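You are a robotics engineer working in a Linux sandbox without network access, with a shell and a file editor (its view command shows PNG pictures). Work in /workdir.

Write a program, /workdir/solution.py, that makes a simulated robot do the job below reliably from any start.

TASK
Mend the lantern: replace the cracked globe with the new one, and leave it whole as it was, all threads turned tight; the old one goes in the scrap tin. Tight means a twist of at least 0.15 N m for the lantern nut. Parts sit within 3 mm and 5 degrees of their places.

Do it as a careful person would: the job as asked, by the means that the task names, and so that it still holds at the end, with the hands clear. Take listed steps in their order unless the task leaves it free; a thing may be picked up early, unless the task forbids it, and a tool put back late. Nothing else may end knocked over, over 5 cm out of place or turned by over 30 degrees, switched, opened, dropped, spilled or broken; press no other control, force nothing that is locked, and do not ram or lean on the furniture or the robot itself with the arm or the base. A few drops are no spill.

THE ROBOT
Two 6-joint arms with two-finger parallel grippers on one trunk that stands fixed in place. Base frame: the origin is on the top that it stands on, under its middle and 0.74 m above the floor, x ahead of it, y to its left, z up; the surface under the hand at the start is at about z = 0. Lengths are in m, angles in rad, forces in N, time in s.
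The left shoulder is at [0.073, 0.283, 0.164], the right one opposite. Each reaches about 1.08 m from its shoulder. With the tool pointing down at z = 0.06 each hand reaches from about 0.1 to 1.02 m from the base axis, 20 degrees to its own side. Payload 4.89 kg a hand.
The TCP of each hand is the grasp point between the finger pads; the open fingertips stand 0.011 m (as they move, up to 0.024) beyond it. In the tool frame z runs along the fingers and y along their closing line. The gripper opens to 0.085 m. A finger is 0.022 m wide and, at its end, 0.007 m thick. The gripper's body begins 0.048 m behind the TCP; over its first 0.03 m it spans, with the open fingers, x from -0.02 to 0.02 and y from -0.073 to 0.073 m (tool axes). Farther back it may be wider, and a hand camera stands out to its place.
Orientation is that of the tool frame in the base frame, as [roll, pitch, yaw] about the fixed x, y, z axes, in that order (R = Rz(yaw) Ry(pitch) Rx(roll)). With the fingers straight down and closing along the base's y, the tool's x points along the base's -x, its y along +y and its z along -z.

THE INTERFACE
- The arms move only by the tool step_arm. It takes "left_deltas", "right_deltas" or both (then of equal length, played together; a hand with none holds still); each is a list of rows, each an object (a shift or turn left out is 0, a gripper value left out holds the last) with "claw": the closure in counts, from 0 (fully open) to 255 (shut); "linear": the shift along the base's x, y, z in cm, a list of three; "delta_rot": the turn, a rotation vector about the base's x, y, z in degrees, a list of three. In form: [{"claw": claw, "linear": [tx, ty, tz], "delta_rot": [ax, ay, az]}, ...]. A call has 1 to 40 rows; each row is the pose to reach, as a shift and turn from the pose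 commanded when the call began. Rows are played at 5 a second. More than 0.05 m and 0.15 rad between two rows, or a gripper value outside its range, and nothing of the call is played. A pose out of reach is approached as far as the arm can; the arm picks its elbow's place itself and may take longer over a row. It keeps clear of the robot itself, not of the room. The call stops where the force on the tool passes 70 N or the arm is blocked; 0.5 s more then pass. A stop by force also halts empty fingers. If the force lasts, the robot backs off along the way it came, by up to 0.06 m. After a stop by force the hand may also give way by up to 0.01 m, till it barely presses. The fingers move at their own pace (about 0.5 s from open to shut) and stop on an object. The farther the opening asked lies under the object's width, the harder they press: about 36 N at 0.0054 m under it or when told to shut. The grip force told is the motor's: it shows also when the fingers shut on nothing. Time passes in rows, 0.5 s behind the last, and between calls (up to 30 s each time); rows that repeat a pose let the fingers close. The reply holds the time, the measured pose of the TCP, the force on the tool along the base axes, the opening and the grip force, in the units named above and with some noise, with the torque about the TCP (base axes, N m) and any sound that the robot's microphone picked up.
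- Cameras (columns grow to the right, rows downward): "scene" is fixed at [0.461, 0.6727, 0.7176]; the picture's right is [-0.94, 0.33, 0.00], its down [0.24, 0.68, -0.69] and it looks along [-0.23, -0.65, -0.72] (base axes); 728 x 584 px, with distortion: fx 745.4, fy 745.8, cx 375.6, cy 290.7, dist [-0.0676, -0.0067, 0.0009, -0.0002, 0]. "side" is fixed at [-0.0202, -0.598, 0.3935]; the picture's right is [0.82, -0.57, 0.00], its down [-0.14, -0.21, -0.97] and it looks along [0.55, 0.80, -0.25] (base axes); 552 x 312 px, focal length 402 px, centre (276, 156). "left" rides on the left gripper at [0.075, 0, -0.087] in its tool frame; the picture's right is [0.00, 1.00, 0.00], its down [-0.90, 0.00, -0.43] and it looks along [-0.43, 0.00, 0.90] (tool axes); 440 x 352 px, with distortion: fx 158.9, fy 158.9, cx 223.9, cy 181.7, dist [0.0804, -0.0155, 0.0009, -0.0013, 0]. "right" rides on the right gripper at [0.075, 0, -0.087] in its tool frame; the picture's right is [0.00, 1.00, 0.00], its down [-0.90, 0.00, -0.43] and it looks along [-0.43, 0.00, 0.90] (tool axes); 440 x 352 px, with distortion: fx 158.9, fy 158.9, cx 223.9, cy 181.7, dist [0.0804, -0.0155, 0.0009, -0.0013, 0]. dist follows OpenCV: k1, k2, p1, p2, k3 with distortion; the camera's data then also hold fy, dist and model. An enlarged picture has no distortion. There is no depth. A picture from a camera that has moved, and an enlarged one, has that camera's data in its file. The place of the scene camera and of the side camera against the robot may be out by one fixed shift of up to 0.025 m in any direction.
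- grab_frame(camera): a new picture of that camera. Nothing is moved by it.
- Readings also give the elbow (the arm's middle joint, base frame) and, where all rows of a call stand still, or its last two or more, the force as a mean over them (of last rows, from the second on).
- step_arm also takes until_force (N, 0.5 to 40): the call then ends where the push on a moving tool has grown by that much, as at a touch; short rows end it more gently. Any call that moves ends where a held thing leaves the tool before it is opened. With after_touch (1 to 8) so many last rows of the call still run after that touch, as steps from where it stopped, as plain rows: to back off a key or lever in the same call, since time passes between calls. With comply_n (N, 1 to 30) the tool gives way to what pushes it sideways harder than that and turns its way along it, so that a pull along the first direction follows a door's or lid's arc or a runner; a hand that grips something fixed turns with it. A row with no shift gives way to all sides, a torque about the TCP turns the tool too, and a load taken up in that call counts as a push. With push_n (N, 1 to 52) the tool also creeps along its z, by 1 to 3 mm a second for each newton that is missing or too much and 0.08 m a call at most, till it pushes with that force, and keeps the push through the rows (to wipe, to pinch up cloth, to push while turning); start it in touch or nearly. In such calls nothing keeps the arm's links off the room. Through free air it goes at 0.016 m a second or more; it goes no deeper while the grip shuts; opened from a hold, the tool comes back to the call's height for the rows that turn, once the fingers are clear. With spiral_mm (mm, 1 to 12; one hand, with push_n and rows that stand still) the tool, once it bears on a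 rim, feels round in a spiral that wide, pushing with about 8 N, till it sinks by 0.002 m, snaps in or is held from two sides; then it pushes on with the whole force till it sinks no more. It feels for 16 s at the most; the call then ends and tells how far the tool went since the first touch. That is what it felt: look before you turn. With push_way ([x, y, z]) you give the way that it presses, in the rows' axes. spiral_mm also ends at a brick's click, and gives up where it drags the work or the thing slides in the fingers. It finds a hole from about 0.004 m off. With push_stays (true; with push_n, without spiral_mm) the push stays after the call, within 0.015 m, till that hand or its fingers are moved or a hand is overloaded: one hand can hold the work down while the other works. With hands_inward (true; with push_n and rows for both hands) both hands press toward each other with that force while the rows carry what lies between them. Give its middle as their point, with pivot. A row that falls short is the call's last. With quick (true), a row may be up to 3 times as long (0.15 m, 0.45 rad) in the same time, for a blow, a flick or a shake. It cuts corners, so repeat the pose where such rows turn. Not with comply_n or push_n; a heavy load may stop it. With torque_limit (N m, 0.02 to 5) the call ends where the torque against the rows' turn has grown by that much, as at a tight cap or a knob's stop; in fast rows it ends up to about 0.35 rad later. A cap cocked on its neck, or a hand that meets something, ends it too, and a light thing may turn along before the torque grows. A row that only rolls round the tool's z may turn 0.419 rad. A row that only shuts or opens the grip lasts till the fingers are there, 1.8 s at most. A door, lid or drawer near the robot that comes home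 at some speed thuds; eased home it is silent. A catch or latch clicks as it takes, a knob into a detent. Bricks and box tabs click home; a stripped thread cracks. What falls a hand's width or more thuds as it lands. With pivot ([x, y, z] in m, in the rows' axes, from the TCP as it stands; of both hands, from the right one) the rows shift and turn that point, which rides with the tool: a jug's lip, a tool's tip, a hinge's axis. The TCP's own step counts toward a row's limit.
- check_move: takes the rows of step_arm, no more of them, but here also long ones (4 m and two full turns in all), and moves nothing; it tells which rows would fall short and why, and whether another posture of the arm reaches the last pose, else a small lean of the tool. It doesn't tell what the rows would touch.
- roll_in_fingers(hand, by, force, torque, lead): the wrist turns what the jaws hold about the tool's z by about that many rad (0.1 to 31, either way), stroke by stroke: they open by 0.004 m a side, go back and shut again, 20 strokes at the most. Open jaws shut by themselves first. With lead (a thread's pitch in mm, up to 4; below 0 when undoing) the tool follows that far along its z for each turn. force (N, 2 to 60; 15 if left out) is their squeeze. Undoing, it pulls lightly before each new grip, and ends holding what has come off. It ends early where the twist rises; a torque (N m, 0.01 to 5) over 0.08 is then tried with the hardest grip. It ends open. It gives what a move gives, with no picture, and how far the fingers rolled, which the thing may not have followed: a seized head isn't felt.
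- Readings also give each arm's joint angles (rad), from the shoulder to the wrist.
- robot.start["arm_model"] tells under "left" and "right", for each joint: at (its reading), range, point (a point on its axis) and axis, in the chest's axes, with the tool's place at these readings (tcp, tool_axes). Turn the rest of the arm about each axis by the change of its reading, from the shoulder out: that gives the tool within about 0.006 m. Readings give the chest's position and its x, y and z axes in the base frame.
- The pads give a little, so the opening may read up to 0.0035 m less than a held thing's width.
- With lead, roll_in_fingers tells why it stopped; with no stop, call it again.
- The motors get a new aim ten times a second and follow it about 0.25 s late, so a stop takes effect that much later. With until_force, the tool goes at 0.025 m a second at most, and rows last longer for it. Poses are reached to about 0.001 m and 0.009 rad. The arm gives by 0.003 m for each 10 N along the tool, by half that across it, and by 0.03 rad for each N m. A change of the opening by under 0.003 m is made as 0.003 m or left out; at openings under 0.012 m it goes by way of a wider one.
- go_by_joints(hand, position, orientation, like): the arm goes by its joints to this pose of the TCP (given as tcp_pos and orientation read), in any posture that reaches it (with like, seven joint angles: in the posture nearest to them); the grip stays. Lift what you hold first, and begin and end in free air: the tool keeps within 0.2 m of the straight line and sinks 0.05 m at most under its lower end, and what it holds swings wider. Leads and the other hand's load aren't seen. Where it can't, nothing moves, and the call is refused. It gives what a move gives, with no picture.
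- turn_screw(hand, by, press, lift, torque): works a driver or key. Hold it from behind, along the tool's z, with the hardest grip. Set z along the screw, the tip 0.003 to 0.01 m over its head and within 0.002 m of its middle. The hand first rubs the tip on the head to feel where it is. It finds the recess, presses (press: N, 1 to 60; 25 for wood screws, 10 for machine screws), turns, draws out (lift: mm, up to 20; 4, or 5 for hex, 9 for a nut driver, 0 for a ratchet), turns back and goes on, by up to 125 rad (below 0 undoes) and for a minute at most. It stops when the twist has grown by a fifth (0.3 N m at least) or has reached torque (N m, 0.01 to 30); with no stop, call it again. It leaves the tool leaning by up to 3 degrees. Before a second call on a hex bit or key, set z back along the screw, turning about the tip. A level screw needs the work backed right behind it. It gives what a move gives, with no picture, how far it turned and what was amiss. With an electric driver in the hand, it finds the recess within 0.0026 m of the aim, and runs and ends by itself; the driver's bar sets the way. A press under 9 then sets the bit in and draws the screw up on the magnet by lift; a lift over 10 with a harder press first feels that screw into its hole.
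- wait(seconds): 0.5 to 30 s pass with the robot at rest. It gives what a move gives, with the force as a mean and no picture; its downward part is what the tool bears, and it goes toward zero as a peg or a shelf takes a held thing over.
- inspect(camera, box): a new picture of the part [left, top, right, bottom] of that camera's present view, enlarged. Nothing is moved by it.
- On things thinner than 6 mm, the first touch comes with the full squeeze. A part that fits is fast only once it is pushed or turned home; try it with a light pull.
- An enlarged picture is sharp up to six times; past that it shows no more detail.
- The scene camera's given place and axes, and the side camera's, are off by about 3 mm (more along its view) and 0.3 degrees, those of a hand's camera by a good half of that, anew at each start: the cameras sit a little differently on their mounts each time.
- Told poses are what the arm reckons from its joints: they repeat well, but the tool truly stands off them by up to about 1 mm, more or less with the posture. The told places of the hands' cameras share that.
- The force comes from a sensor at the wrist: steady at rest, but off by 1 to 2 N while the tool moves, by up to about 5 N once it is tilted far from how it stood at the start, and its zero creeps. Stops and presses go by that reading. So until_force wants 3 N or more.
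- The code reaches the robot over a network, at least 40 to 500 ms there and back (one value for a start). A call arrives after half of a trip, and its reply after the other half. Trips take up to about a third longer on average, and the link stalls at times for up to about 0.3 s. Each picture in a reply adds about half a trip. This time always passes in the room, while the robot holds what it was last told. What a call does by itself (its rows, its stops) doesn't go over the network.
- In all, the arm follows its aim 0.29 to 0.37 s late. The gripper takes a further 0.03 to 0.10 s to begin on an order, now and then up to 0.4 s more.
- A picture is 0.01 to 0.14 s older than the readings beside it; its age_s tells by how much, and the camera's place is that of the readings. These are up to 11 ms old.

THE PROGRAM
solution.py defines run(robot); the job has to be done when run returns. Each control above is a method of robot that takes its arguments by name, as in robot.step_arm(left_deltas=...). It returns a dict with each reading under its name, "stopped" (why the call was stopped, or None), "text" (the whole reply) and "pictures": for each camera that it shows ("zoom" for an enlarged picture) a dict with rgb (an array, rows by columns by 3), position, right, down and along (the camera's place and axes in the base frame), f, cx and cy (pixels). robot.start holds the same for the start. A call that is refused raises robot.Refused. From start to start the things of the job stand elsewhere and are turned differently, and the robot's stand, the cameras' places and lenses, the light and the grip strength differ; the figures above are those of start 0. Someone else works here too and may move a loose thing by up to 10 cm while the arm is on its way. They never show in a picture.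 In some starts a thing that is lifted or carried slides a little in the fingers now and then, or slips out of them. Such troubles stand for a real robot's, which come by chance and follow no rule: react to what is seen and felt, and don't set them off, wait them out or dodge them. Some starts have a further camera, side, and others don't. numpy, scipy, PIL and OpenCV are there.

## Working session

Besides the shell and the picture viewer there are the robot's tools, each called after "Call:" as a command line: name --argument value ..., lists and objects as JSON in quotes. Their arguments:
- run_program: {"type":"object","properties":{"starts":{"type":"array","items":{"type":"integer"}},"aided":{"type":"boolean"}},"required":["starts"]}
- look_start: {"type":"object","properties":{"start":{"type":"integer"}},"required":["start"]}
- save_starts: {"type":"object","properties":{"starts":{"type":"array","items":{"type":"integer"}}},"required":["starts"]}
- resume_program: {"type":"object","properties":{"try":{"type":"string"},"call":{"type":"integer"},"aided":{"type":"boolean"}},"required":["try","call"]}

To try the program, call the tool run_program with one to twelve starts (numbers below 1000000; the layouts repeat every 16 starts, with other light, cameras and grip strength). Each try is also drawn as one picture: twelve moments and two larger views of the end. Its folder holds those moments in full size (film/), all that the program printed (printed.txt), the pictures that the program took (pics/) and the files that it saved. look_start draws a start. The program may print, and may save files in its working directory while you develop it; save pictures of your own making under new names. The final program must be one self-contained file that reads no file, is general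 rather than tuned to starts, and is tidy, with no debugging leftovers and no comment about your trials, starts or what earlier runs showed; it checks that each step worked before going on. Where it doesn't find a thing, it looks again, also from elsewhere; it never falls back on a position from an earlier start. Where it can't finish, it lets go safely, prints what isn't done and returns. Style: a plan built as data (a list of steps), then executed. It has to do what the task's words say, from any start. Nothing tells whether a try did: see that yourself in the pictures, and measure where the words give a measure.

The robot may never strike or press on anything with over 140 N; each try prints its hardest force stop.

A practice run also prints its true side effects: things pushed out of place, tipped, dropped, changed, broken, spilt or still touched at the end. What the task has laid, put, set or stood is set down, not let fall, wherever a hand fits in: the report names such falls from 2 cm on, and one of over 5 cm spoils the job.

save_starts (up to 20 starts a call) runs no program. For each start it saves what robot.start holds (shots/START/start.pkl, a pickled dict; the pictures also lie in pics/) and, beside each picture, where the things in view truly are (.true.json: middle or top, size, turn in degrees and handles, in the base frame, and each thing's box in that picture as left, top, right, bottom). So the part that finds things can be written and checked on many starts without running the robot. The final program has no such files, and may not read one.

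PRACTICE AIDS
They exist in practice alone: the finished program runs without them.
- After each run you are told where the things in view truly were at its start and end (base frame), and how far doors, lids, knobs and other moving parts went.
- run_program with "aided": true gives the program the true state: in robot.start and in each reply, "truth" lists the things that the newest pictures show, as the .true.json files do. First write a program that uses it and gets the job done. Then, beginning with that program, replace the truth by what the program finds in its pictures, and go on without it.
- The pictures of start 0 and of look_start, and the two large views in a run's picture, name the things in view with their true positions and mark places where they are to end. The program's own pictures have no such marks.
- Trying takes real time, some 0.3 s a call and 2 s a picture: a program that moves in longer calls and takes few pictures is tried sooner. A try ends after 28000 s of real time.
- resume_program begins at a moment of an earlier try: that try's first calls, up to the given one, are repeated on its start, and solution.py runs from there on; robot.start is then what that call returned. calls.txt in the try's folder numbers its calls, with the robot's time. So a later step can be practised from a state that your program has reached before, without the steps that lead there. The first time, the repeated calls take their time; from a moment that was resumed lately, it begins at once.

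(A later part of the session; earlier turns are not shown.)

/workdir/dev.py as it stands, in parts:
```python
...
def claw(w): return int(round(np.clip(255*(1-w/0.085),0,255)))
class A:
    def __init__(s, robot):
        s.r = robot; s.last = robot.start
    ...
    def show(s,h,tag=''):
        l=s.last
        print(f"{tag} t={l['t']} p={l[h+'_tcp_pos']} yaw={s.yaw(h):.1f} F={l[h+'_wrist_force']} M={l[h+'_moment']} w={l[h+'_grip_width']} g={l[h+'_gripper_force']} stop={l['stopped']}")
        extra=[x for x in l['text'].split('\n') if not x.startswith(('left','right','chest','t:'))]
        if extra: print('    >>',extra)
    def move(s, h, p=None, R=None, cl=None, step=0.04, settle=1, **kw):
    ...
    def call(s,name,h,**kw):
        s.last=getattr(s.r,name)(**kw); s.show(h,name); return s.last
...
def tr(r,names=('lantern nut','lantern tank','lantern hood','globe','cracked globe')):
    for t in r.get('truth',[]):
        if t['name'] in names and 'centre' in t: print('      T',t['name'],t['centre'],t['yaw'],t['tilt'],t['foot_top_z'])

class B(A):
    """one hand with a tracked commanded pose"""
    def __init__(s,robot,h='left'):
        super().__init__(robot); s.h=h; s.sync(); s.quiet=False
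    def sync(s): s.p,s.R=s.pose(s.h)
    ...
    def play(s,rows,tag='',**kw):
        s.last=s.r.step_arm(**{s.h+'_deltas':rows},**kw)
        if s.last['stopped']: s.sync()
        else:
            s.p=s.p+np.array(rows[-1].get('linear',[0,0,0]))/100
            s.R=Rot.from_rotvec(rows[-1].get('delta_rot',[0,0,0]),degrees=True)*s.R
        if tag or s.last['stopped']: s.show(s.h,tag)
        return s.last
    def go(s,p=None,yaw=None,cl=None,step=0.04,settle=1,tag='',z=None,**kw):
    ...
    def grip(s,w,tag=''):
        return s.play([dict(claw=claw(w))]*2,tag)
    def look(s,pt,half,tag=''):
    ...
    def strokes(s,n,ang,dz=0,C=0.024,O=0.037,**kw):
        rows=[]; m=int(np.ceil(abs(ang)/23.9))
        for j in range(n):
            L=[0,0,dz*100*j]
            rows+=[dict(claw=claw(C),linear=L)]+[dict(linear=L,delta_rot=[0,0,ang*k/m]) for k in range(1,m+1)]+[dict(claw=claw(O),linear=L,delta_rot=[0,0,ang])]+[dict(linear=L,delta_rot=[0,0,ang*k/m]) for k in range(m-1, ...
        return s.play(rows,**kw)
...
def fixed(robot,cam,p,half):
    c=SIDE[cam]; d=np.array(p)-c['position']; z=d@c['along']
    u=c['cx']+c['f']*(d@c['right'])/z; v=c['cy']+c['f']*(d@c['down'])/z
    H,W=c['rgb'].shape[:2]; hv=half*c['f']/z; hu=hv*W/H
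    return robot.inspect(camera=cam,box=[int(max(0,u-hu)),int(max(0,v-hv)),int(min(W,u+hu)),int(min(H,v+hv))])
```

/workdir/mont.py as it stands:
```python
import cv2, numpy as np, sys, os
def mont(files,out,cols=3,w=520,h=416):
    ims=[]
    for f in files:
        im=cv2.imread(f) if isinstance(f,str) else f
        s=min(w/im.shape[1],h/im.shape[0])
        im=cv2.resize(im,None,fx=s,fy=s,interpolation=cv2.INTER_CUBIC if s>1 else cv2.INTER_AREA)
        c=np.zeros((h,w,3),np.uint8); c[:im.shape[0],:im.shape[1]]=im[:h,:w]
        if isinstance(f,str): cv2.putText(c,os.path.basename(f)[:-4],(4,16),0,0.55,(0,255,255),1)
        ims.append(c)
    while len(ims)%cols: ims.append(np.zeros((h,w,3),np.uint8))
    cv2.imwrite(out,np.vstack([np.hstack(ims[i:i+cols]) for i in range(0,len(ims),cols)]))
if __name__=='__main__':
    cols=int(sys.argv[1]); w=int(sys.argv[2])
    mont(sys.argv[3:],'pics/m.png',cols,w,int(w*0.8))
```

View /workdir/pics/m.png

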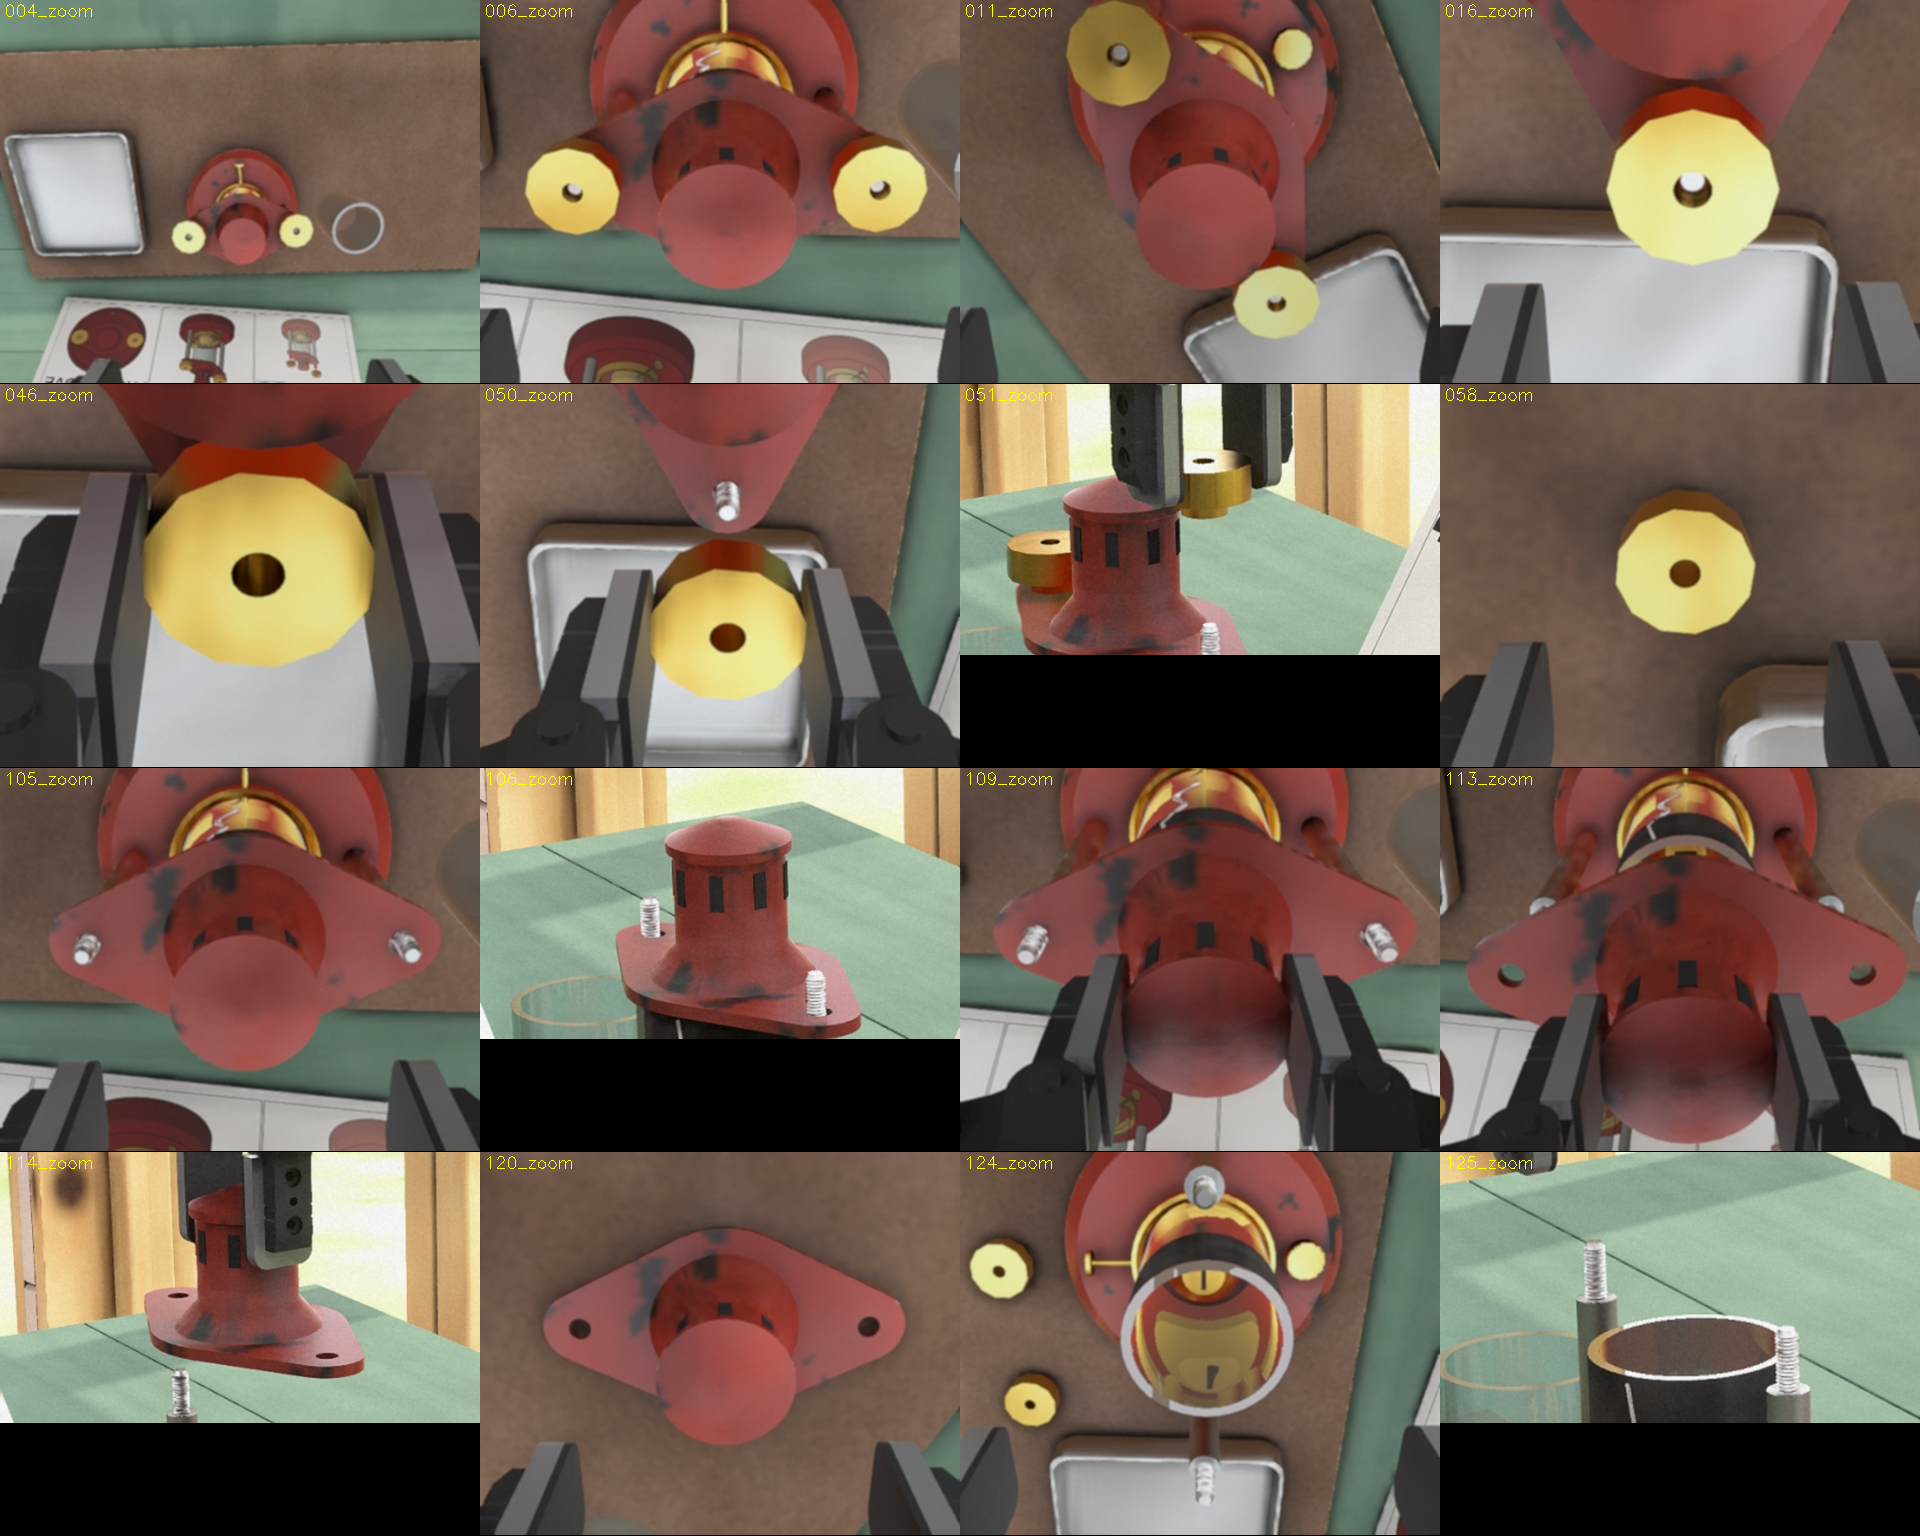

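```bash
cd /workdir; P=runs/007_start0/pics; python3 mont.py 4 480 $(ls $P/*zoom.png | sed -n '24,30p')
```

```text
(no output)
```

View /workdir/pics/m.png

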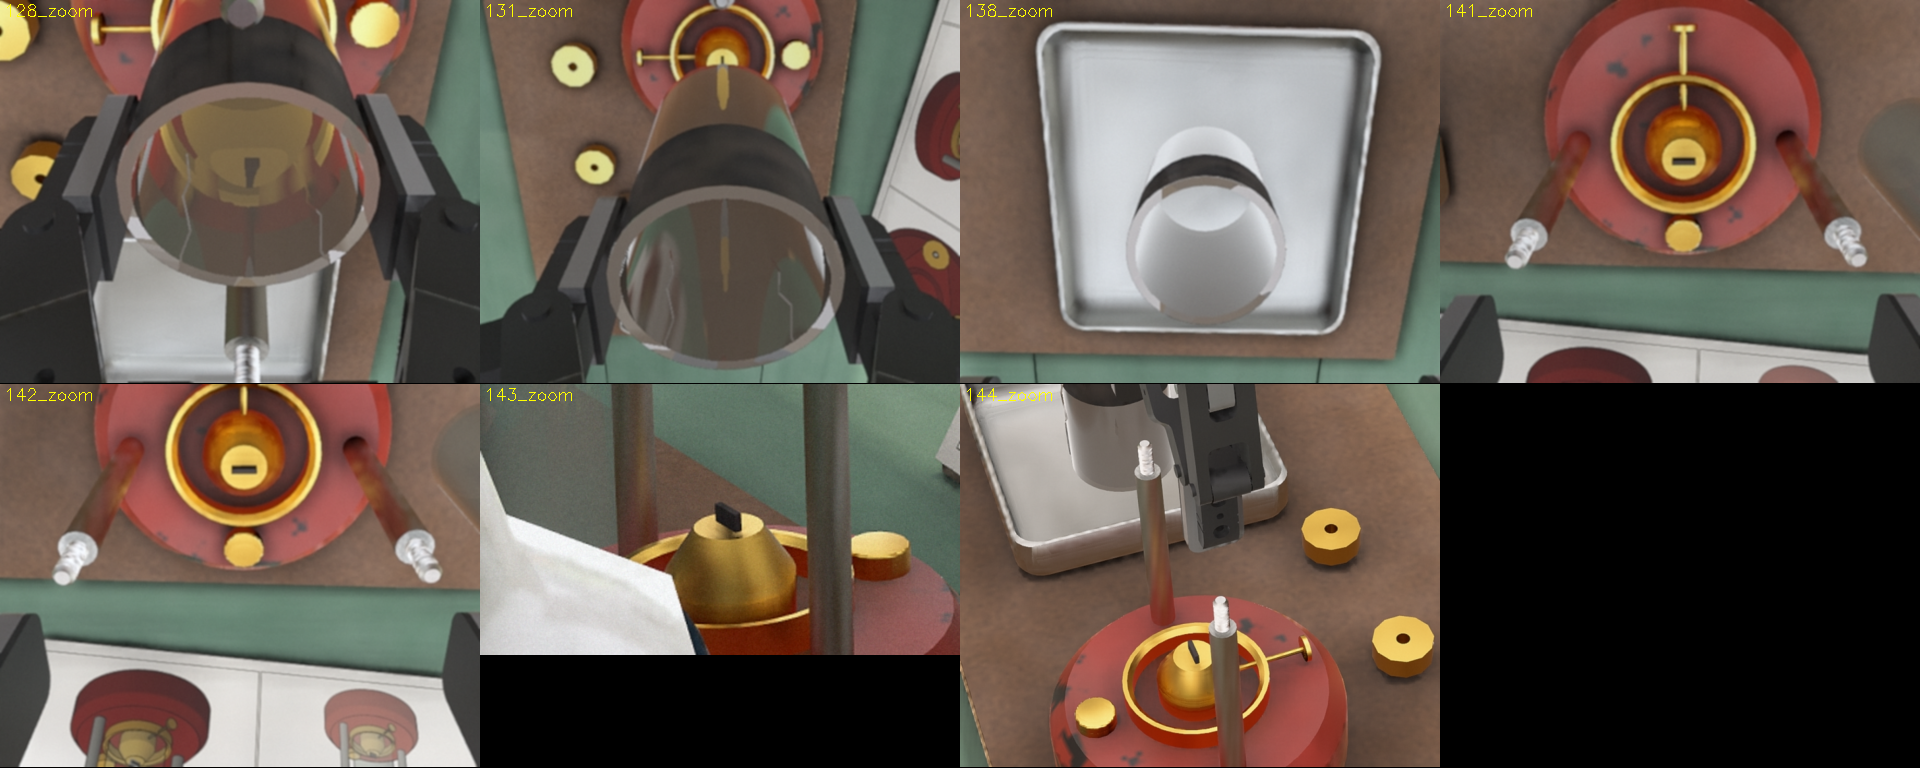

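```bash
cd /workdir; sed -i 's/stop={l\[.stopped.\]}")/stop={str(l["stopped"])[:60]}")/; s/if extra: print/if extra and not l["stopped"]: print/' dev.py; python3 - <<'E'
s=open('/workdir/dev.py').read()
s=s.replace('''stop={str(l["stopped"])[:60]}")''','''stop={str(l['stopped'])[:75]}")''')
s=s.replace("super().__init__(robot); s.h=h;","super().__init__(robot); s.last=robot.wait(seconds=0.5); s.h=h;")
open('/workdir/dev.py','w').write(s)
E
cat > solution.py <<'E'
import sys; sys.path.insert(0,'/workdir')
from dev import *
def run(robot):
    a = B(robot)
    c=np.array([0.3437,0.1,0]); y0=-87
    nuts=[np.array([0.3462,0.052,0.155]),np.array([0.3412,0.148,0.155])]
    park=[np.array([0.2496,0.0004,0]),np.array([0.2403,0.0798,0])]
    g=np.array([0.3535,0.223,0.102])
    a.go(g,z=0.2,yaw=y0); a.go(z=0.16,settle=2); a.look(g,0.06,'new')
    a.go(z=0.095,step=0.012,until_force=5,tag='at'); a.grip(0.05,'grip'); a.look(g,0.04,'newgrip')
    a.go(z=0.255,step=0.02,settle=3,tag='up'); a.look(g+[0,0,0.14],0.06,'newhand')
    a.go(c,z=0.255,settle=2);a.look(c+[0,0,0.24],0.06,'newhand2'); a.go(z=0.16,step=0.015,until_force=5,tag='in'); a.go(z=0.128,step=0.003,until_force=4,tag='seat')
    a.grip(0.085); a.go(z=0.21,yaw=y0,settle=2); tr(a.look(c+[0,0,0.142],0.06,'newseated'),['globe'])
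    hp=np.array([0.3397,0.3405,0])
    a.go(z=0.23); a.go(hp,z=0.23,yaw=-60,cl=claw(0.055)); a.go(z=0.0644,step=0.03); a.grip(0.03,'grip'); a.go(z=0.235); a.go(c,z=0.235,yaw=y0+90); a.go(z=0.217,settle=2)
    tr(a.look(c+[0,0,0.165],0.055,'hoodover'),['lantern hood'])
    a.go(z=0.19,step=0.002,until_force=4,tag='hoodset'); a.grip(0.055); a.go(z=0.25,settle=2); tr(a.look(c+[0,0,0.16],0.055,'hoodon'),['lantern hood'])
    for i in (0,1):
        n=nuts[i]
        a.go(park[i],z=0.23,yaw=y0,cl=claw(0.045)); a.go(z=0.042,step=0.03); a.grip(0.022,'grip'); a.go(z=0.225); a.go(n,z=0.225,yaw=y0+45); a.go(z=0.195,step=0.01,settle=2,tag='over')
        a.go(z=0.178,step=0.002,until_force=4,tag='nutset'); tr(fixed(robot,'side',n+[0,0,0.005],0.025),['lantern nut'])
        a.grip(0.037); a.go(z=0.185)
        if i==0:
          for k in range(14):
            a.strokes(2,-92,tag='',torque_limit=0.12); 
            tr(robot.inspect(camera='left',box=[180,170,260,234]),['lantern nut']) if k%2==0 or a.last['stopped'] else None
            if a.last['stopped']: break
            a.go(z=max(0.179,0.185-0.0005*(k+1)),settle=0)
          a.grip(0.037); a.go(n,yaw=y0+25,z=0.179); a.grip(0.02,'grip')
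          for k in range(16):
            a.play([dict(delta_rot=[0,0,-3])]*3,'turn')
            if abs(a.last['left_moment'][2])>0.45: break
          a.grip(0.037,'open'); tr(robot.inspect(camera='left',box=[180,170,260,234]),['lantern nut','lantern tank']); a.go(z=0.23)
        else:
          for k in range(3):
            a.call('roll_in_fingers','left',hand='left',by=[1.5,3.0,6.0][k],force=15,lead=1.0); a.sync()
            tr(robot.inspect(camera='left',box=[180,170,260,234]),['lantern nut','lantern tank'])
            a.go(yaw=y0+45)
E
```

```text
(no output)
```

Call:
resume_program --try "007_start0" --call 117 --aided true

```text
start 0: the program ran to its end; ended at 563 s after 114 calls; force stops 0; side effects: none; picture: runs/008_start0/film.png
truly, at the start (base frame, m): lantern tank middle [0.344, 0.1, 0.086], turned -87.0 degrees; globe middle [0.353, 0.223, 0.057], turned -146.0 degrees; lantern hood middle [0.344, 0.1, 0.17], turned -87.0 degrees; lantern nut middle [0.341, 0.148, 0.155], turned -87.0 degrees; lantern nut middle [0.346, 0.052, 0.155], turned -87.0 degrees; cracked globe middle [0.344, 0.1, 0.097], turned -87.0 degrees; scrap tin top [0.331, -0.097, 0.016], turned -89.0 degrees; lantern leaflet middle [0.586, 0.045, 0.133], turned -94.0 degrees; left sixth garden window middle [0.83, -0.118, 0.229], turned to 0.0 degrees (shut 0.0, open 70.0); right fifth garden window middle [0.83, 0.468, 0.229], turned to 0.0 degrees (shut 0.0, open 70.0); scrap tin middle [0.331, -0.097, 0.025], turned -89.0 degrees; lantern work board middle [0.307, 0.112, 0.006], turned -89.0 degrees
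truly, at the end (base frame, m): lantern tank middle [0.344, 0.099, 0.086], turned -87.0 degrees; globe middle [0.291, 0.256, 0.057], turned -144.0 degrees; lantern hood middle [0.346, 0.342, 0.038], turned -149.0 degrees; lantern nut middle [0.238, 0.273, 0.02], turned 158.0 degrees; lantern nut middle [0.346, 0.051, 0.156], turned 175.0 degrees; cracked globe middle [0.331, -0.097, 0.061], turned -87.0 degrees; scrap tin top [0.331, -0.097, 0.016], turned -89.0 degrees; lantern work board middle [0.307, 0.112, 0.006], turned -89.0 degrees; lantern leaflet middle [0.586, 0.045, 0.133], turned -94.0 degrees; scrap tin middle [0.331, -0.097, 0.025], turned -89.0 degrees
truly, parts that move: left sixth garden window turns from 0 (shut) to 70 (open) degrees: 0 at the start, 0 to 0 on the way, 0 at the end; right fifth garden window turns from 0 (shut) to 70 (open) degrees: 0 at the start, 0 to 0 on the way, 0 at the end
=None
turn t=527.3 p=[0.3461, 0.0518, 0.1789] yaw=-90.6 F=[0.3, 0.6, -0.1] M=[-0.09, 0.04, 0.39] w=0.0288 g=35.6 stop=None
turn t=528.6 p=[0.3461, 0.0519, 0.1789] yaw=-93.6 F=[0.4, 0.0, -0.3] M=[-0.01, 0.08, 0.32] w=0.0288 g=36.0 stop=None
turn t=530.0 p=[0.3461, 0.0519, 0.1789] yaw=-96.8 F=[0.8, -0.1, -0.8] M=[0.0, 0.1, 0.27] w=0.0288 g=36.0 stop=None
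turn t=531.4 p=[0.3461, 0.0519, 0.1788] yaw=-100.1 F=[0.3, 0.0, -1.1] M=[-0.02, 0.04, 0.21] w=0.0288 g=35.3 stop=None
turn t=532.7 p=[0.3461, 0.052, 0.1788] yaw=-102.9 F=[0.8, -0.1, -0.8] M=[0.02, 0.12, 0.16] w=0.0288 g=34.7 stop=None
open t=534.1 p=[0.3461, 0.052, 0.1788] yaw=-103.4 F=[0.7, -0.1, -0.6] M=[0.02, 0.11, -0.01] w=0.0376 g=0.0 stop=None
      T lantern tank [0.344, 0.099, 0.086] -87.0 0 [0.012, 0.16]
      T lantern nut [0.24, 0.08, 0.02] 107.0 0 [0.012, 0.028]
      T lantern nut [0.346, 0.051, 0.156] 175.0 0 [0.148, 0.164]
grip t=541.6 p=[0.2407, 0.0793, 0.0424] yaw=-80.5 F=[0.5, 0.9, -0.2] M=[-0.12, 0.09, -0.01] w=0.0288 g=34.7 stop=None
over t=547.5 p=[0.3409, 0.1479, 0.1952] yaw=-35.4 F=[0.2, -0.1, -1.2] M=[0.0, 0.05, 0.02] w=0.0284 g=34.1 stop=None
nutset t=549.1 p=[0.3408, 0.148, 0.1899] yaw=-35.4 F=[0.9, 0.2, 0.1] M=[-0.04, 0.07, 0.03] w=0.0284 g=33.2 stop=stopped in row 5 (left hand): the force on the tool changed by as much as w
      T lantern nut [0.34, 0.148, 0.168] 157.0 0 [0.159, 0.176]
      T lantern nut [0.346, 0.051, 0.155] 175.0 0 [0.147, 0.163]
roll_in_fingers t=554.5 p=[0.3406, 0.1477, 0.1844] yaw=-35.4 F=[0.1, -0.1, -0.3] M=[0.03, 0.01, 0.01] w=0.0 g=26.2 stop=the jaws are shut, and hold nothing
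      T lantern tank [0.344, 0.099, 0.086] -87.0 0 [0.012, 0.16]
      T lantern nut [0.238, 0.273, 0.02] 158.0 0 [0.012, 0.028]
      T lantern nut [0.346, 0.051, 0.156] 175.0 0 [0.148, 0.164]
roll_in_fingers t=558.1 p=[0.3406, 0.1476, 0.1844] yaw=-41.7 F=[0.4, 0.0, -0.4] M=[-0.01, 0.05, 0.04] w=0.0 g=26.0 stop=the jaws are shut, and hold nothing
      T lantern tank [0.344, 0.099, 0.086] -87.0 0 [0.012, 0.16]
      T lantern nut [0.238, 0.273, 0.02] 158.0 0 [0.012, 0.028]
      T lantern nut [0.346, 0.051, 0.156] 175.0 0 [0.148, 0.164]
roll_in_fingers t=561.7 p=[0.3405, 0.1477, 0.1844] yaw=-42.2 F=[0.3, -0.2, -0.2] M=[0.03, 0.01, 0.03] w=0.0 g=26.1 stop=the jaws are shut, and hold nothing
      T lantern tank [0.344, 0.099, 0.086] -87.0 0 [0.012, 0.16]
      T lantern nut [0.238, 0.273, 0.02] 158.0 0 [0.012, 0.028]
      T lantern nut [0.346, 0.051, 0.156] 175.0 0 [0.148, 0.164]
```

```bash
cd /workdir; grep -v "0.24, 0.08\|tank" runs/008*/printed.txt | cut -c1-170 | head -58;  P=runs/008_start0/pics; ls $P/*zoom.png | wc -l; python3 mont.py 4 440 $(ls $P/*zoom.png | sed -n '1,8p')
```

```text
at t=342.7 p=[0.3543, 0.223, 0.1119] yaw=-87.0 F=[0.5, 0.3, 0.9] M=[0.0, 0.15, -0.03] w=0.0852 g=0.2 stop=stopped in row 6 (left hand): the force on the tool changed by a
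grip t=344.3 p=[0.3541, 0.2226, 0.1136] yaw=-86.9 F=[0.4, -0.8, 4.0] M=[-0.04, 0.06, 0.03] w=0.0524 g=0.5 stop=None
up t=347.4 p=[0.3537, 0.223, 0.2552] yaw=-86.9 F=[0.3, -0.1, -0.6] M=[0.02, 0.02, -0.01] w=0.0504 g=0.1 stop=None
in t=354.4 p=[0.3433, 0.1002, 0.16] yaw=-86.9 F=[0.2, 0.7, 0.3] M=[-0.12, 0.03, -0.01] w=0.0504 g=0.1 stop=None
seat t=357.6 p=[0.3439, 0.0999, 0.1286] yaw=-86.9 F=[0.2, -0.2, 0.3] M=[0.02, 0.02, 0.02] w=0.0504 g=0.1 stop=None
      T globe [0.291, 0.25, 0.057] -147.0 0 [0.012, 0.102]
grip t=368.8 p=[0.3392, 0.3403, 0.0647] yaw=-60.2 F=[-0.3, -0.4, 0.1] M=[-0.02, 0.13, -0.01] w=0.0376 g=34.9 stop=None
 t=370.3 p=[0.3388, 0.3409, 0.207] yaw=-60.2 F=[0.3, -0.8, -0.8] M=[0.12, 0.03, -0.03] w=0.0304 g=0.1 stop=stopped in row 5 (left hand): the held thing left the tool; the
      T lantern hood [0.346, 0.342, 0.038] -149.0 0 [0.012, 0.064]
hoodset t=378.2 p=[0.3435, 0.0996, 0.1895] yaw=2.8 F=[0.3, 0.1, 0.3] M=[-0.03, 0.01, 0.02] w=0.0304 g=0.0 stop=None
      T lantern hood [0.346, 0.342, 0.038] -149.0 0 [0.012, 0.064]
grip t=389.2 p=[0.2489, 0.0001, 0.0422] yaw=-86.9 F=[0.2, -0.3, -0.1] M=[0.07, 0.04, 0.0] w=0.0288 g=34.9 stop=None
over t=395.1 p=[0.3464, 0.0521, 0.1954] yaw=-42.3 F=[0.6, -0.2, -0.5] M=[0.03, 0.08, 0.02] w=0.0288 g=35.3 stop=None
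nutset t=397.4 p=[0.3468, 0.0519, 0.1837] yaw=-42.3 F=[-0.3, -0.2, 0.5] M=[0.05, -0.07, 0.01] w=0.0288 g=34.5 stop=stopped in row 8 (left hand): the force on the tool cha
      T lantern nut [0.346, 0.052, 0.162] 176.0 0 [0.153, 0.17]
      T lantern nut [0.346, 0.052, 0.161] 14.0 0 [0.153, 0.169]
      T lantern nut [0.346, 0.051, 0.16] 53.0 0 [0.152, 0.168]
      T lantern nut [0.346, 0.051, 0.159] 95.0 0 [0.151, 0.167]
      T lantern nut [0.346, 0.051, 0.158] 134.0 0 [0.15, 0.166]
      T lantern nut [0.346, 0.051, 0.157] 172.0 0 [0.149, 0.165]
      T lantern nut [0.346, 0.051, 0.157] -131.0 0 [0.149, 0.165]
      T lantern nut [0.346, 0.051, 0.156] -74.0 0 [0.148, 0.164]
 t=505.6 p=[0.3461, 0.0517, 0.1789] yaw=-91.7 F=[0.8, 1.0, 0.2] M=[-0.13, 0.14, 0.01] w=0.0276 g=21.5 stop=stopped in row 15 (left hand): the torque grew by the amount as
      T lantern nut [0.346, 0.051, 0.156] -160.0 0 [0.148, 0.164]
grip t=510.9 p=[0.3459, 0.0516, 0.179] yaw=-55.5 F=[0.4, 0.2, -0.3] M=[-0.05, 0.06, -0.01] w=0.0288 g=35.2 stop=None
turn t=512.3 p=[0.3459, 0.0516, 0.179] yaw=-58.2 F=[0.8, 0.0, -0.5] M=[-0.01, 0.13, 0.02] w=0.0288 g=35.2 stop=None
turn t=513.6 p=[0.346, 0.0517, 0.179] yaw=-61.5 F=[0.9, 0.0, -1.1] M=[0.0, 0.09, 0.03] w=0.0288 g=35.7 stop=None
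turn t=515.0 p=[0.346, 0.0517, 0.179] yaw=-64.2 F=[0.4, -0.4, -1.0] M=[0.05, 0.03, 0.05] w=0.0288 g=34.9 stop=None
turn t=516.4 p=[0.346, 0.0517, 0.179] yaw=-67.2 F=[0.7, 0.1, -1.1] M=[-0.01, 0.09, 0.09] w=0.0288 g=34.9 stop=None
turn t=517.7 p=[0.346, 0.0517, 0.179] yaw=-70.4 F=[0.8, 0.2, -1.0] M=[-0.04, 0.08, 0.09] w=0.0288 g=35.1 stop=None
turn t=519.1 p=[0.346, 0.0517, 0.179] yaw=-73.2 F=[0.4, 0.2, -0.6] M=[-0.04, 0.05, 0.1] w=0.0288 g=35.3 stop=None
turn t=520.5 p=[0.346, 0.0517, 0.1789] yaw=-76.1 F=[0.4, -0.1, -0.4] M=[0.02, 0.04, 0.15] w=0.0288 g=35.5 stop=None
turn t=521.8 p=[0.346, 0.0517, 0.1789] yaw=-79.1 F=[0.2, -0.2, -0.3] M=[0.0, 0.01, 0.17] w=0.0288 g=35.4 stop=None
turn t=523.2 p=[0.346, 0.0517, 0.1789] yaw=-81.9 F=[0.7, 0.2, -0.4] M=[-0.07, 0.1, 0.19] w=0.0288 g=35.7 stop=None
turn t=524.6 p=[0.3461, 0.0517, 0.1789] yaw=-84.9 F=[0.5, -0.7, -0.9] M=[0.07, 0.08, 0.2] w=0.0288 g=35.4 stop=None
turn t=525.9 p=[0.3461, 0.0518, 0.1789] yaw=-88.2 F=[0.3, 0.3, -0.6] M=[-0.08, 0.02, 0.18] w=0.0288 g=35.1 stop=None
turn t=527.3 p=[0.3461, 0.0518, 0.1789] yaw=-90.6 F=[0.3, 0.6, -0.1] M=[-0.09, 0.04, 0.39] w=0.0288 g=35.6 stop=None
turn t=528.6 p=[0.3461, 0.0519, 0.1789] yaw=-93.6 F=[0.4, 0.0, -0.3] M=[-0.01, 0.08, 0.32] w=0.0288 g=36.0 stop=None
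turn t=530.0 p=[0.3461, 0.0519, 0.1789] yaw=-96.8 F=[0.8, -0.1, -0.8] M=[0.0, 0.1, 0.27] w=0.0288 g=36.0 stop=None
turn t=531.4 p=[0.3461, 0.0519, 0.1788] yaw=-100.1 F=[0.3, 0.0, -1.1] M=[-0.02, 0.04, 0.21] w=0.0288 g=35.3 stop=None
turn t=532.7 p=[0.3461, 0.052, 0.1788] yaw=-102.9 F=[0.8, -0.1, -0.8] M=[0.02, 0.12, 0.16] w=0.0288 g=34.7 stop=None
open t=534.1 p=[0.3461, 0.052, 0.1788] yaw=-103.4 F=[0.7, -0.1, -0.6] M=[0.02, 0.11, -0.01] w=0.0376 g=0.0 stop=None
      T lantern nut [0.346, 0.051, 0.156] 175.0 0 [0.148, 0.164]
grip t=541.6 p=[0.2407, 0.0793, 0.0424] yaw=-80.5 F=[0.5, 0.9, -0.2] M=[-0.12, 0.09, -0.01] w=0.0288 g=34.7 stop=None
over t=547.5 p=[0.3409, 0.1479, 0.1952] yaw=-35.4 F=[0.2, -0.1, -1.2] M=[0.0, 0.05, 0.02] w=0.0284 g=34.1 stop=None
nutset t=549.1 p=[0.3408, 0.148, 0.1899] yaw=-35.4 F=[0.9, 0.2, 0.1] M=[-0.04, 0.07, 0.03] w=0.0284 g=33.2 stop=stopped in row 5 (left hand): the force on the tool change
      T lantern nut [0.34, 0.148, 0.168] 157.0 0 [0.159, 0.176]
      T lantern nut [0.346, 0.051, 0.155] 175.0 0 [0.147, 0.163]
roll_in_fingers t=554.5 p=[0.3406, 0.1477, 0.1844] yaw=-35.4 F=[0.1, -0.1, -0.3] M=[0.03, 0.01, 0.01] w=0.0 g=26.2 stop=the jaws are shut, and hold nothing
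      T lantern nut [0.238, 0.273, 0.02] 158.0 0 [0.012, 0.028]
      T lantern nut [0.346, 0.051, 0.156] 175.0 0 [0.148, 0.164]
roll_in_fingers t=558.1 p=[0.3406, 0.1476, 0.1844] yaw=-41.7 F=[0.4, 0.0, -0.4] M=[-0.01, 0.05, 0.04] w=0.0 g=26.0 stop=the jaws are shut, and hold nothing
      T lantern nut [0.238, 0.273, 0.02] 158.0 0 [0.012, 0.028]
      T lantern nut [0.346, 0.051, 0.156] 175.0 0 [0.148, 0.164]
roll_in_fingers t=561.7 p=[0.3405, 0.1477, 0.1844] yaw=-42.2 F=[0.3, -0.2, -0.2] M=[0.03, 0.01, 0.03] w=0.0 g=26.1 stop=the jaws are shut, and hold nothing
      T lantern nut [0.238, 0.273, 0.02] 158.0 0 [0.012, 0.028]
      T lantern nut [0.346, 0.051, 0.156] 175.0 0 [0.148, 0.164]
22
```

View /workdir/pics/m.png

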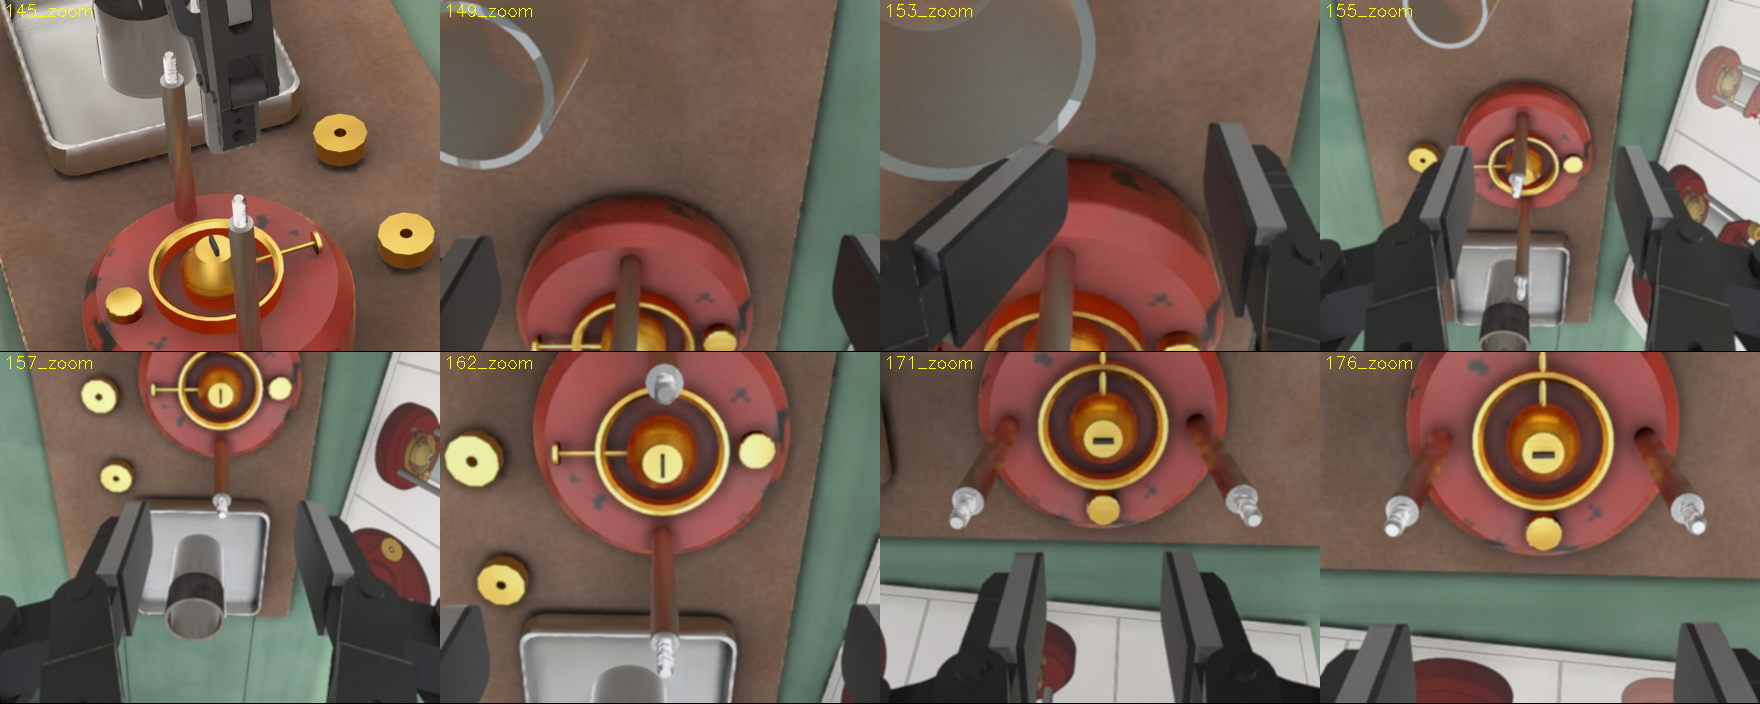

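```bash
cd /workdir; cat > solution.py <<'E'
import sys; sys.path.insert(0,'/workdir')
from dev import *
def run(robot):
    a = B(robot)
    T = robot.start['truth']
    g=lambda T,n:([t for t in T if t['name']==n and 'centre' in t]+[None])[0]
    tank=g(T,'lantern tank'); c=np.array(tank['centre'])
    a.move('right', [0.5, -0.45, 0.38])
    a.go([0.36,0.1,0.40]); r=a.look([0.32,0.1,0.012],0.3,'survey'); tr(r,['globe','lantern tank'])
    p=np.array(g(T,'globe')['centre'])
    for k in range(3):
        d=p-c; yaw=np.degrees(np.arctan2(-d[1],-d[0]))
        a.go(p,z=0.25,yaw=yaw,cl=0); a.go(z=0.17); r=a.look(p+[0,0,0.045],0.12,f'new{k}'); tr(r,['globe'])
        t=g(r['truth'],'globe')
        if t is None or t['tilt']>10: return
        p=np.array(t['centre']); a.go(p,z=0.17); 
        a.go(z=0.095,step=0.015,until_force=5); a.grip(0.05)
        for z in (0.11,0.16,0.255):
            a.go(z=z,step=0.02)
            if a.last['stopped']: break
        else:
            a.go(p+[0.03,-0.1,0],z=0.255,step=0.02)
            if not a.last['stopped']: a.go(p,z=0.255,step=0.02)
        r=a.look(a.p,0.1,f'held{k}'); print('  hand',a.last['left_tcp_pos'],a.last['left_grip_width']); tr(r,['globe'])
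        if a.last['left_gripper_force']>5:
            a.go(z=0.115); a.last=a.r.step_arm(left_deltas=[dict(linear=[0,0,-0.3*k]) for k in range(1,10)],until_force=4); a.sync(); a.grip(0.085); a.go(z=0.25)
        else:
            a.grip(0.085); r=robot.grab_frame(camera='scene'); tr(r,['globe']); t=g(r['truth'],'globe')
            if t: p=np.array(t['centre'])
E
```

```text
(no output)
```

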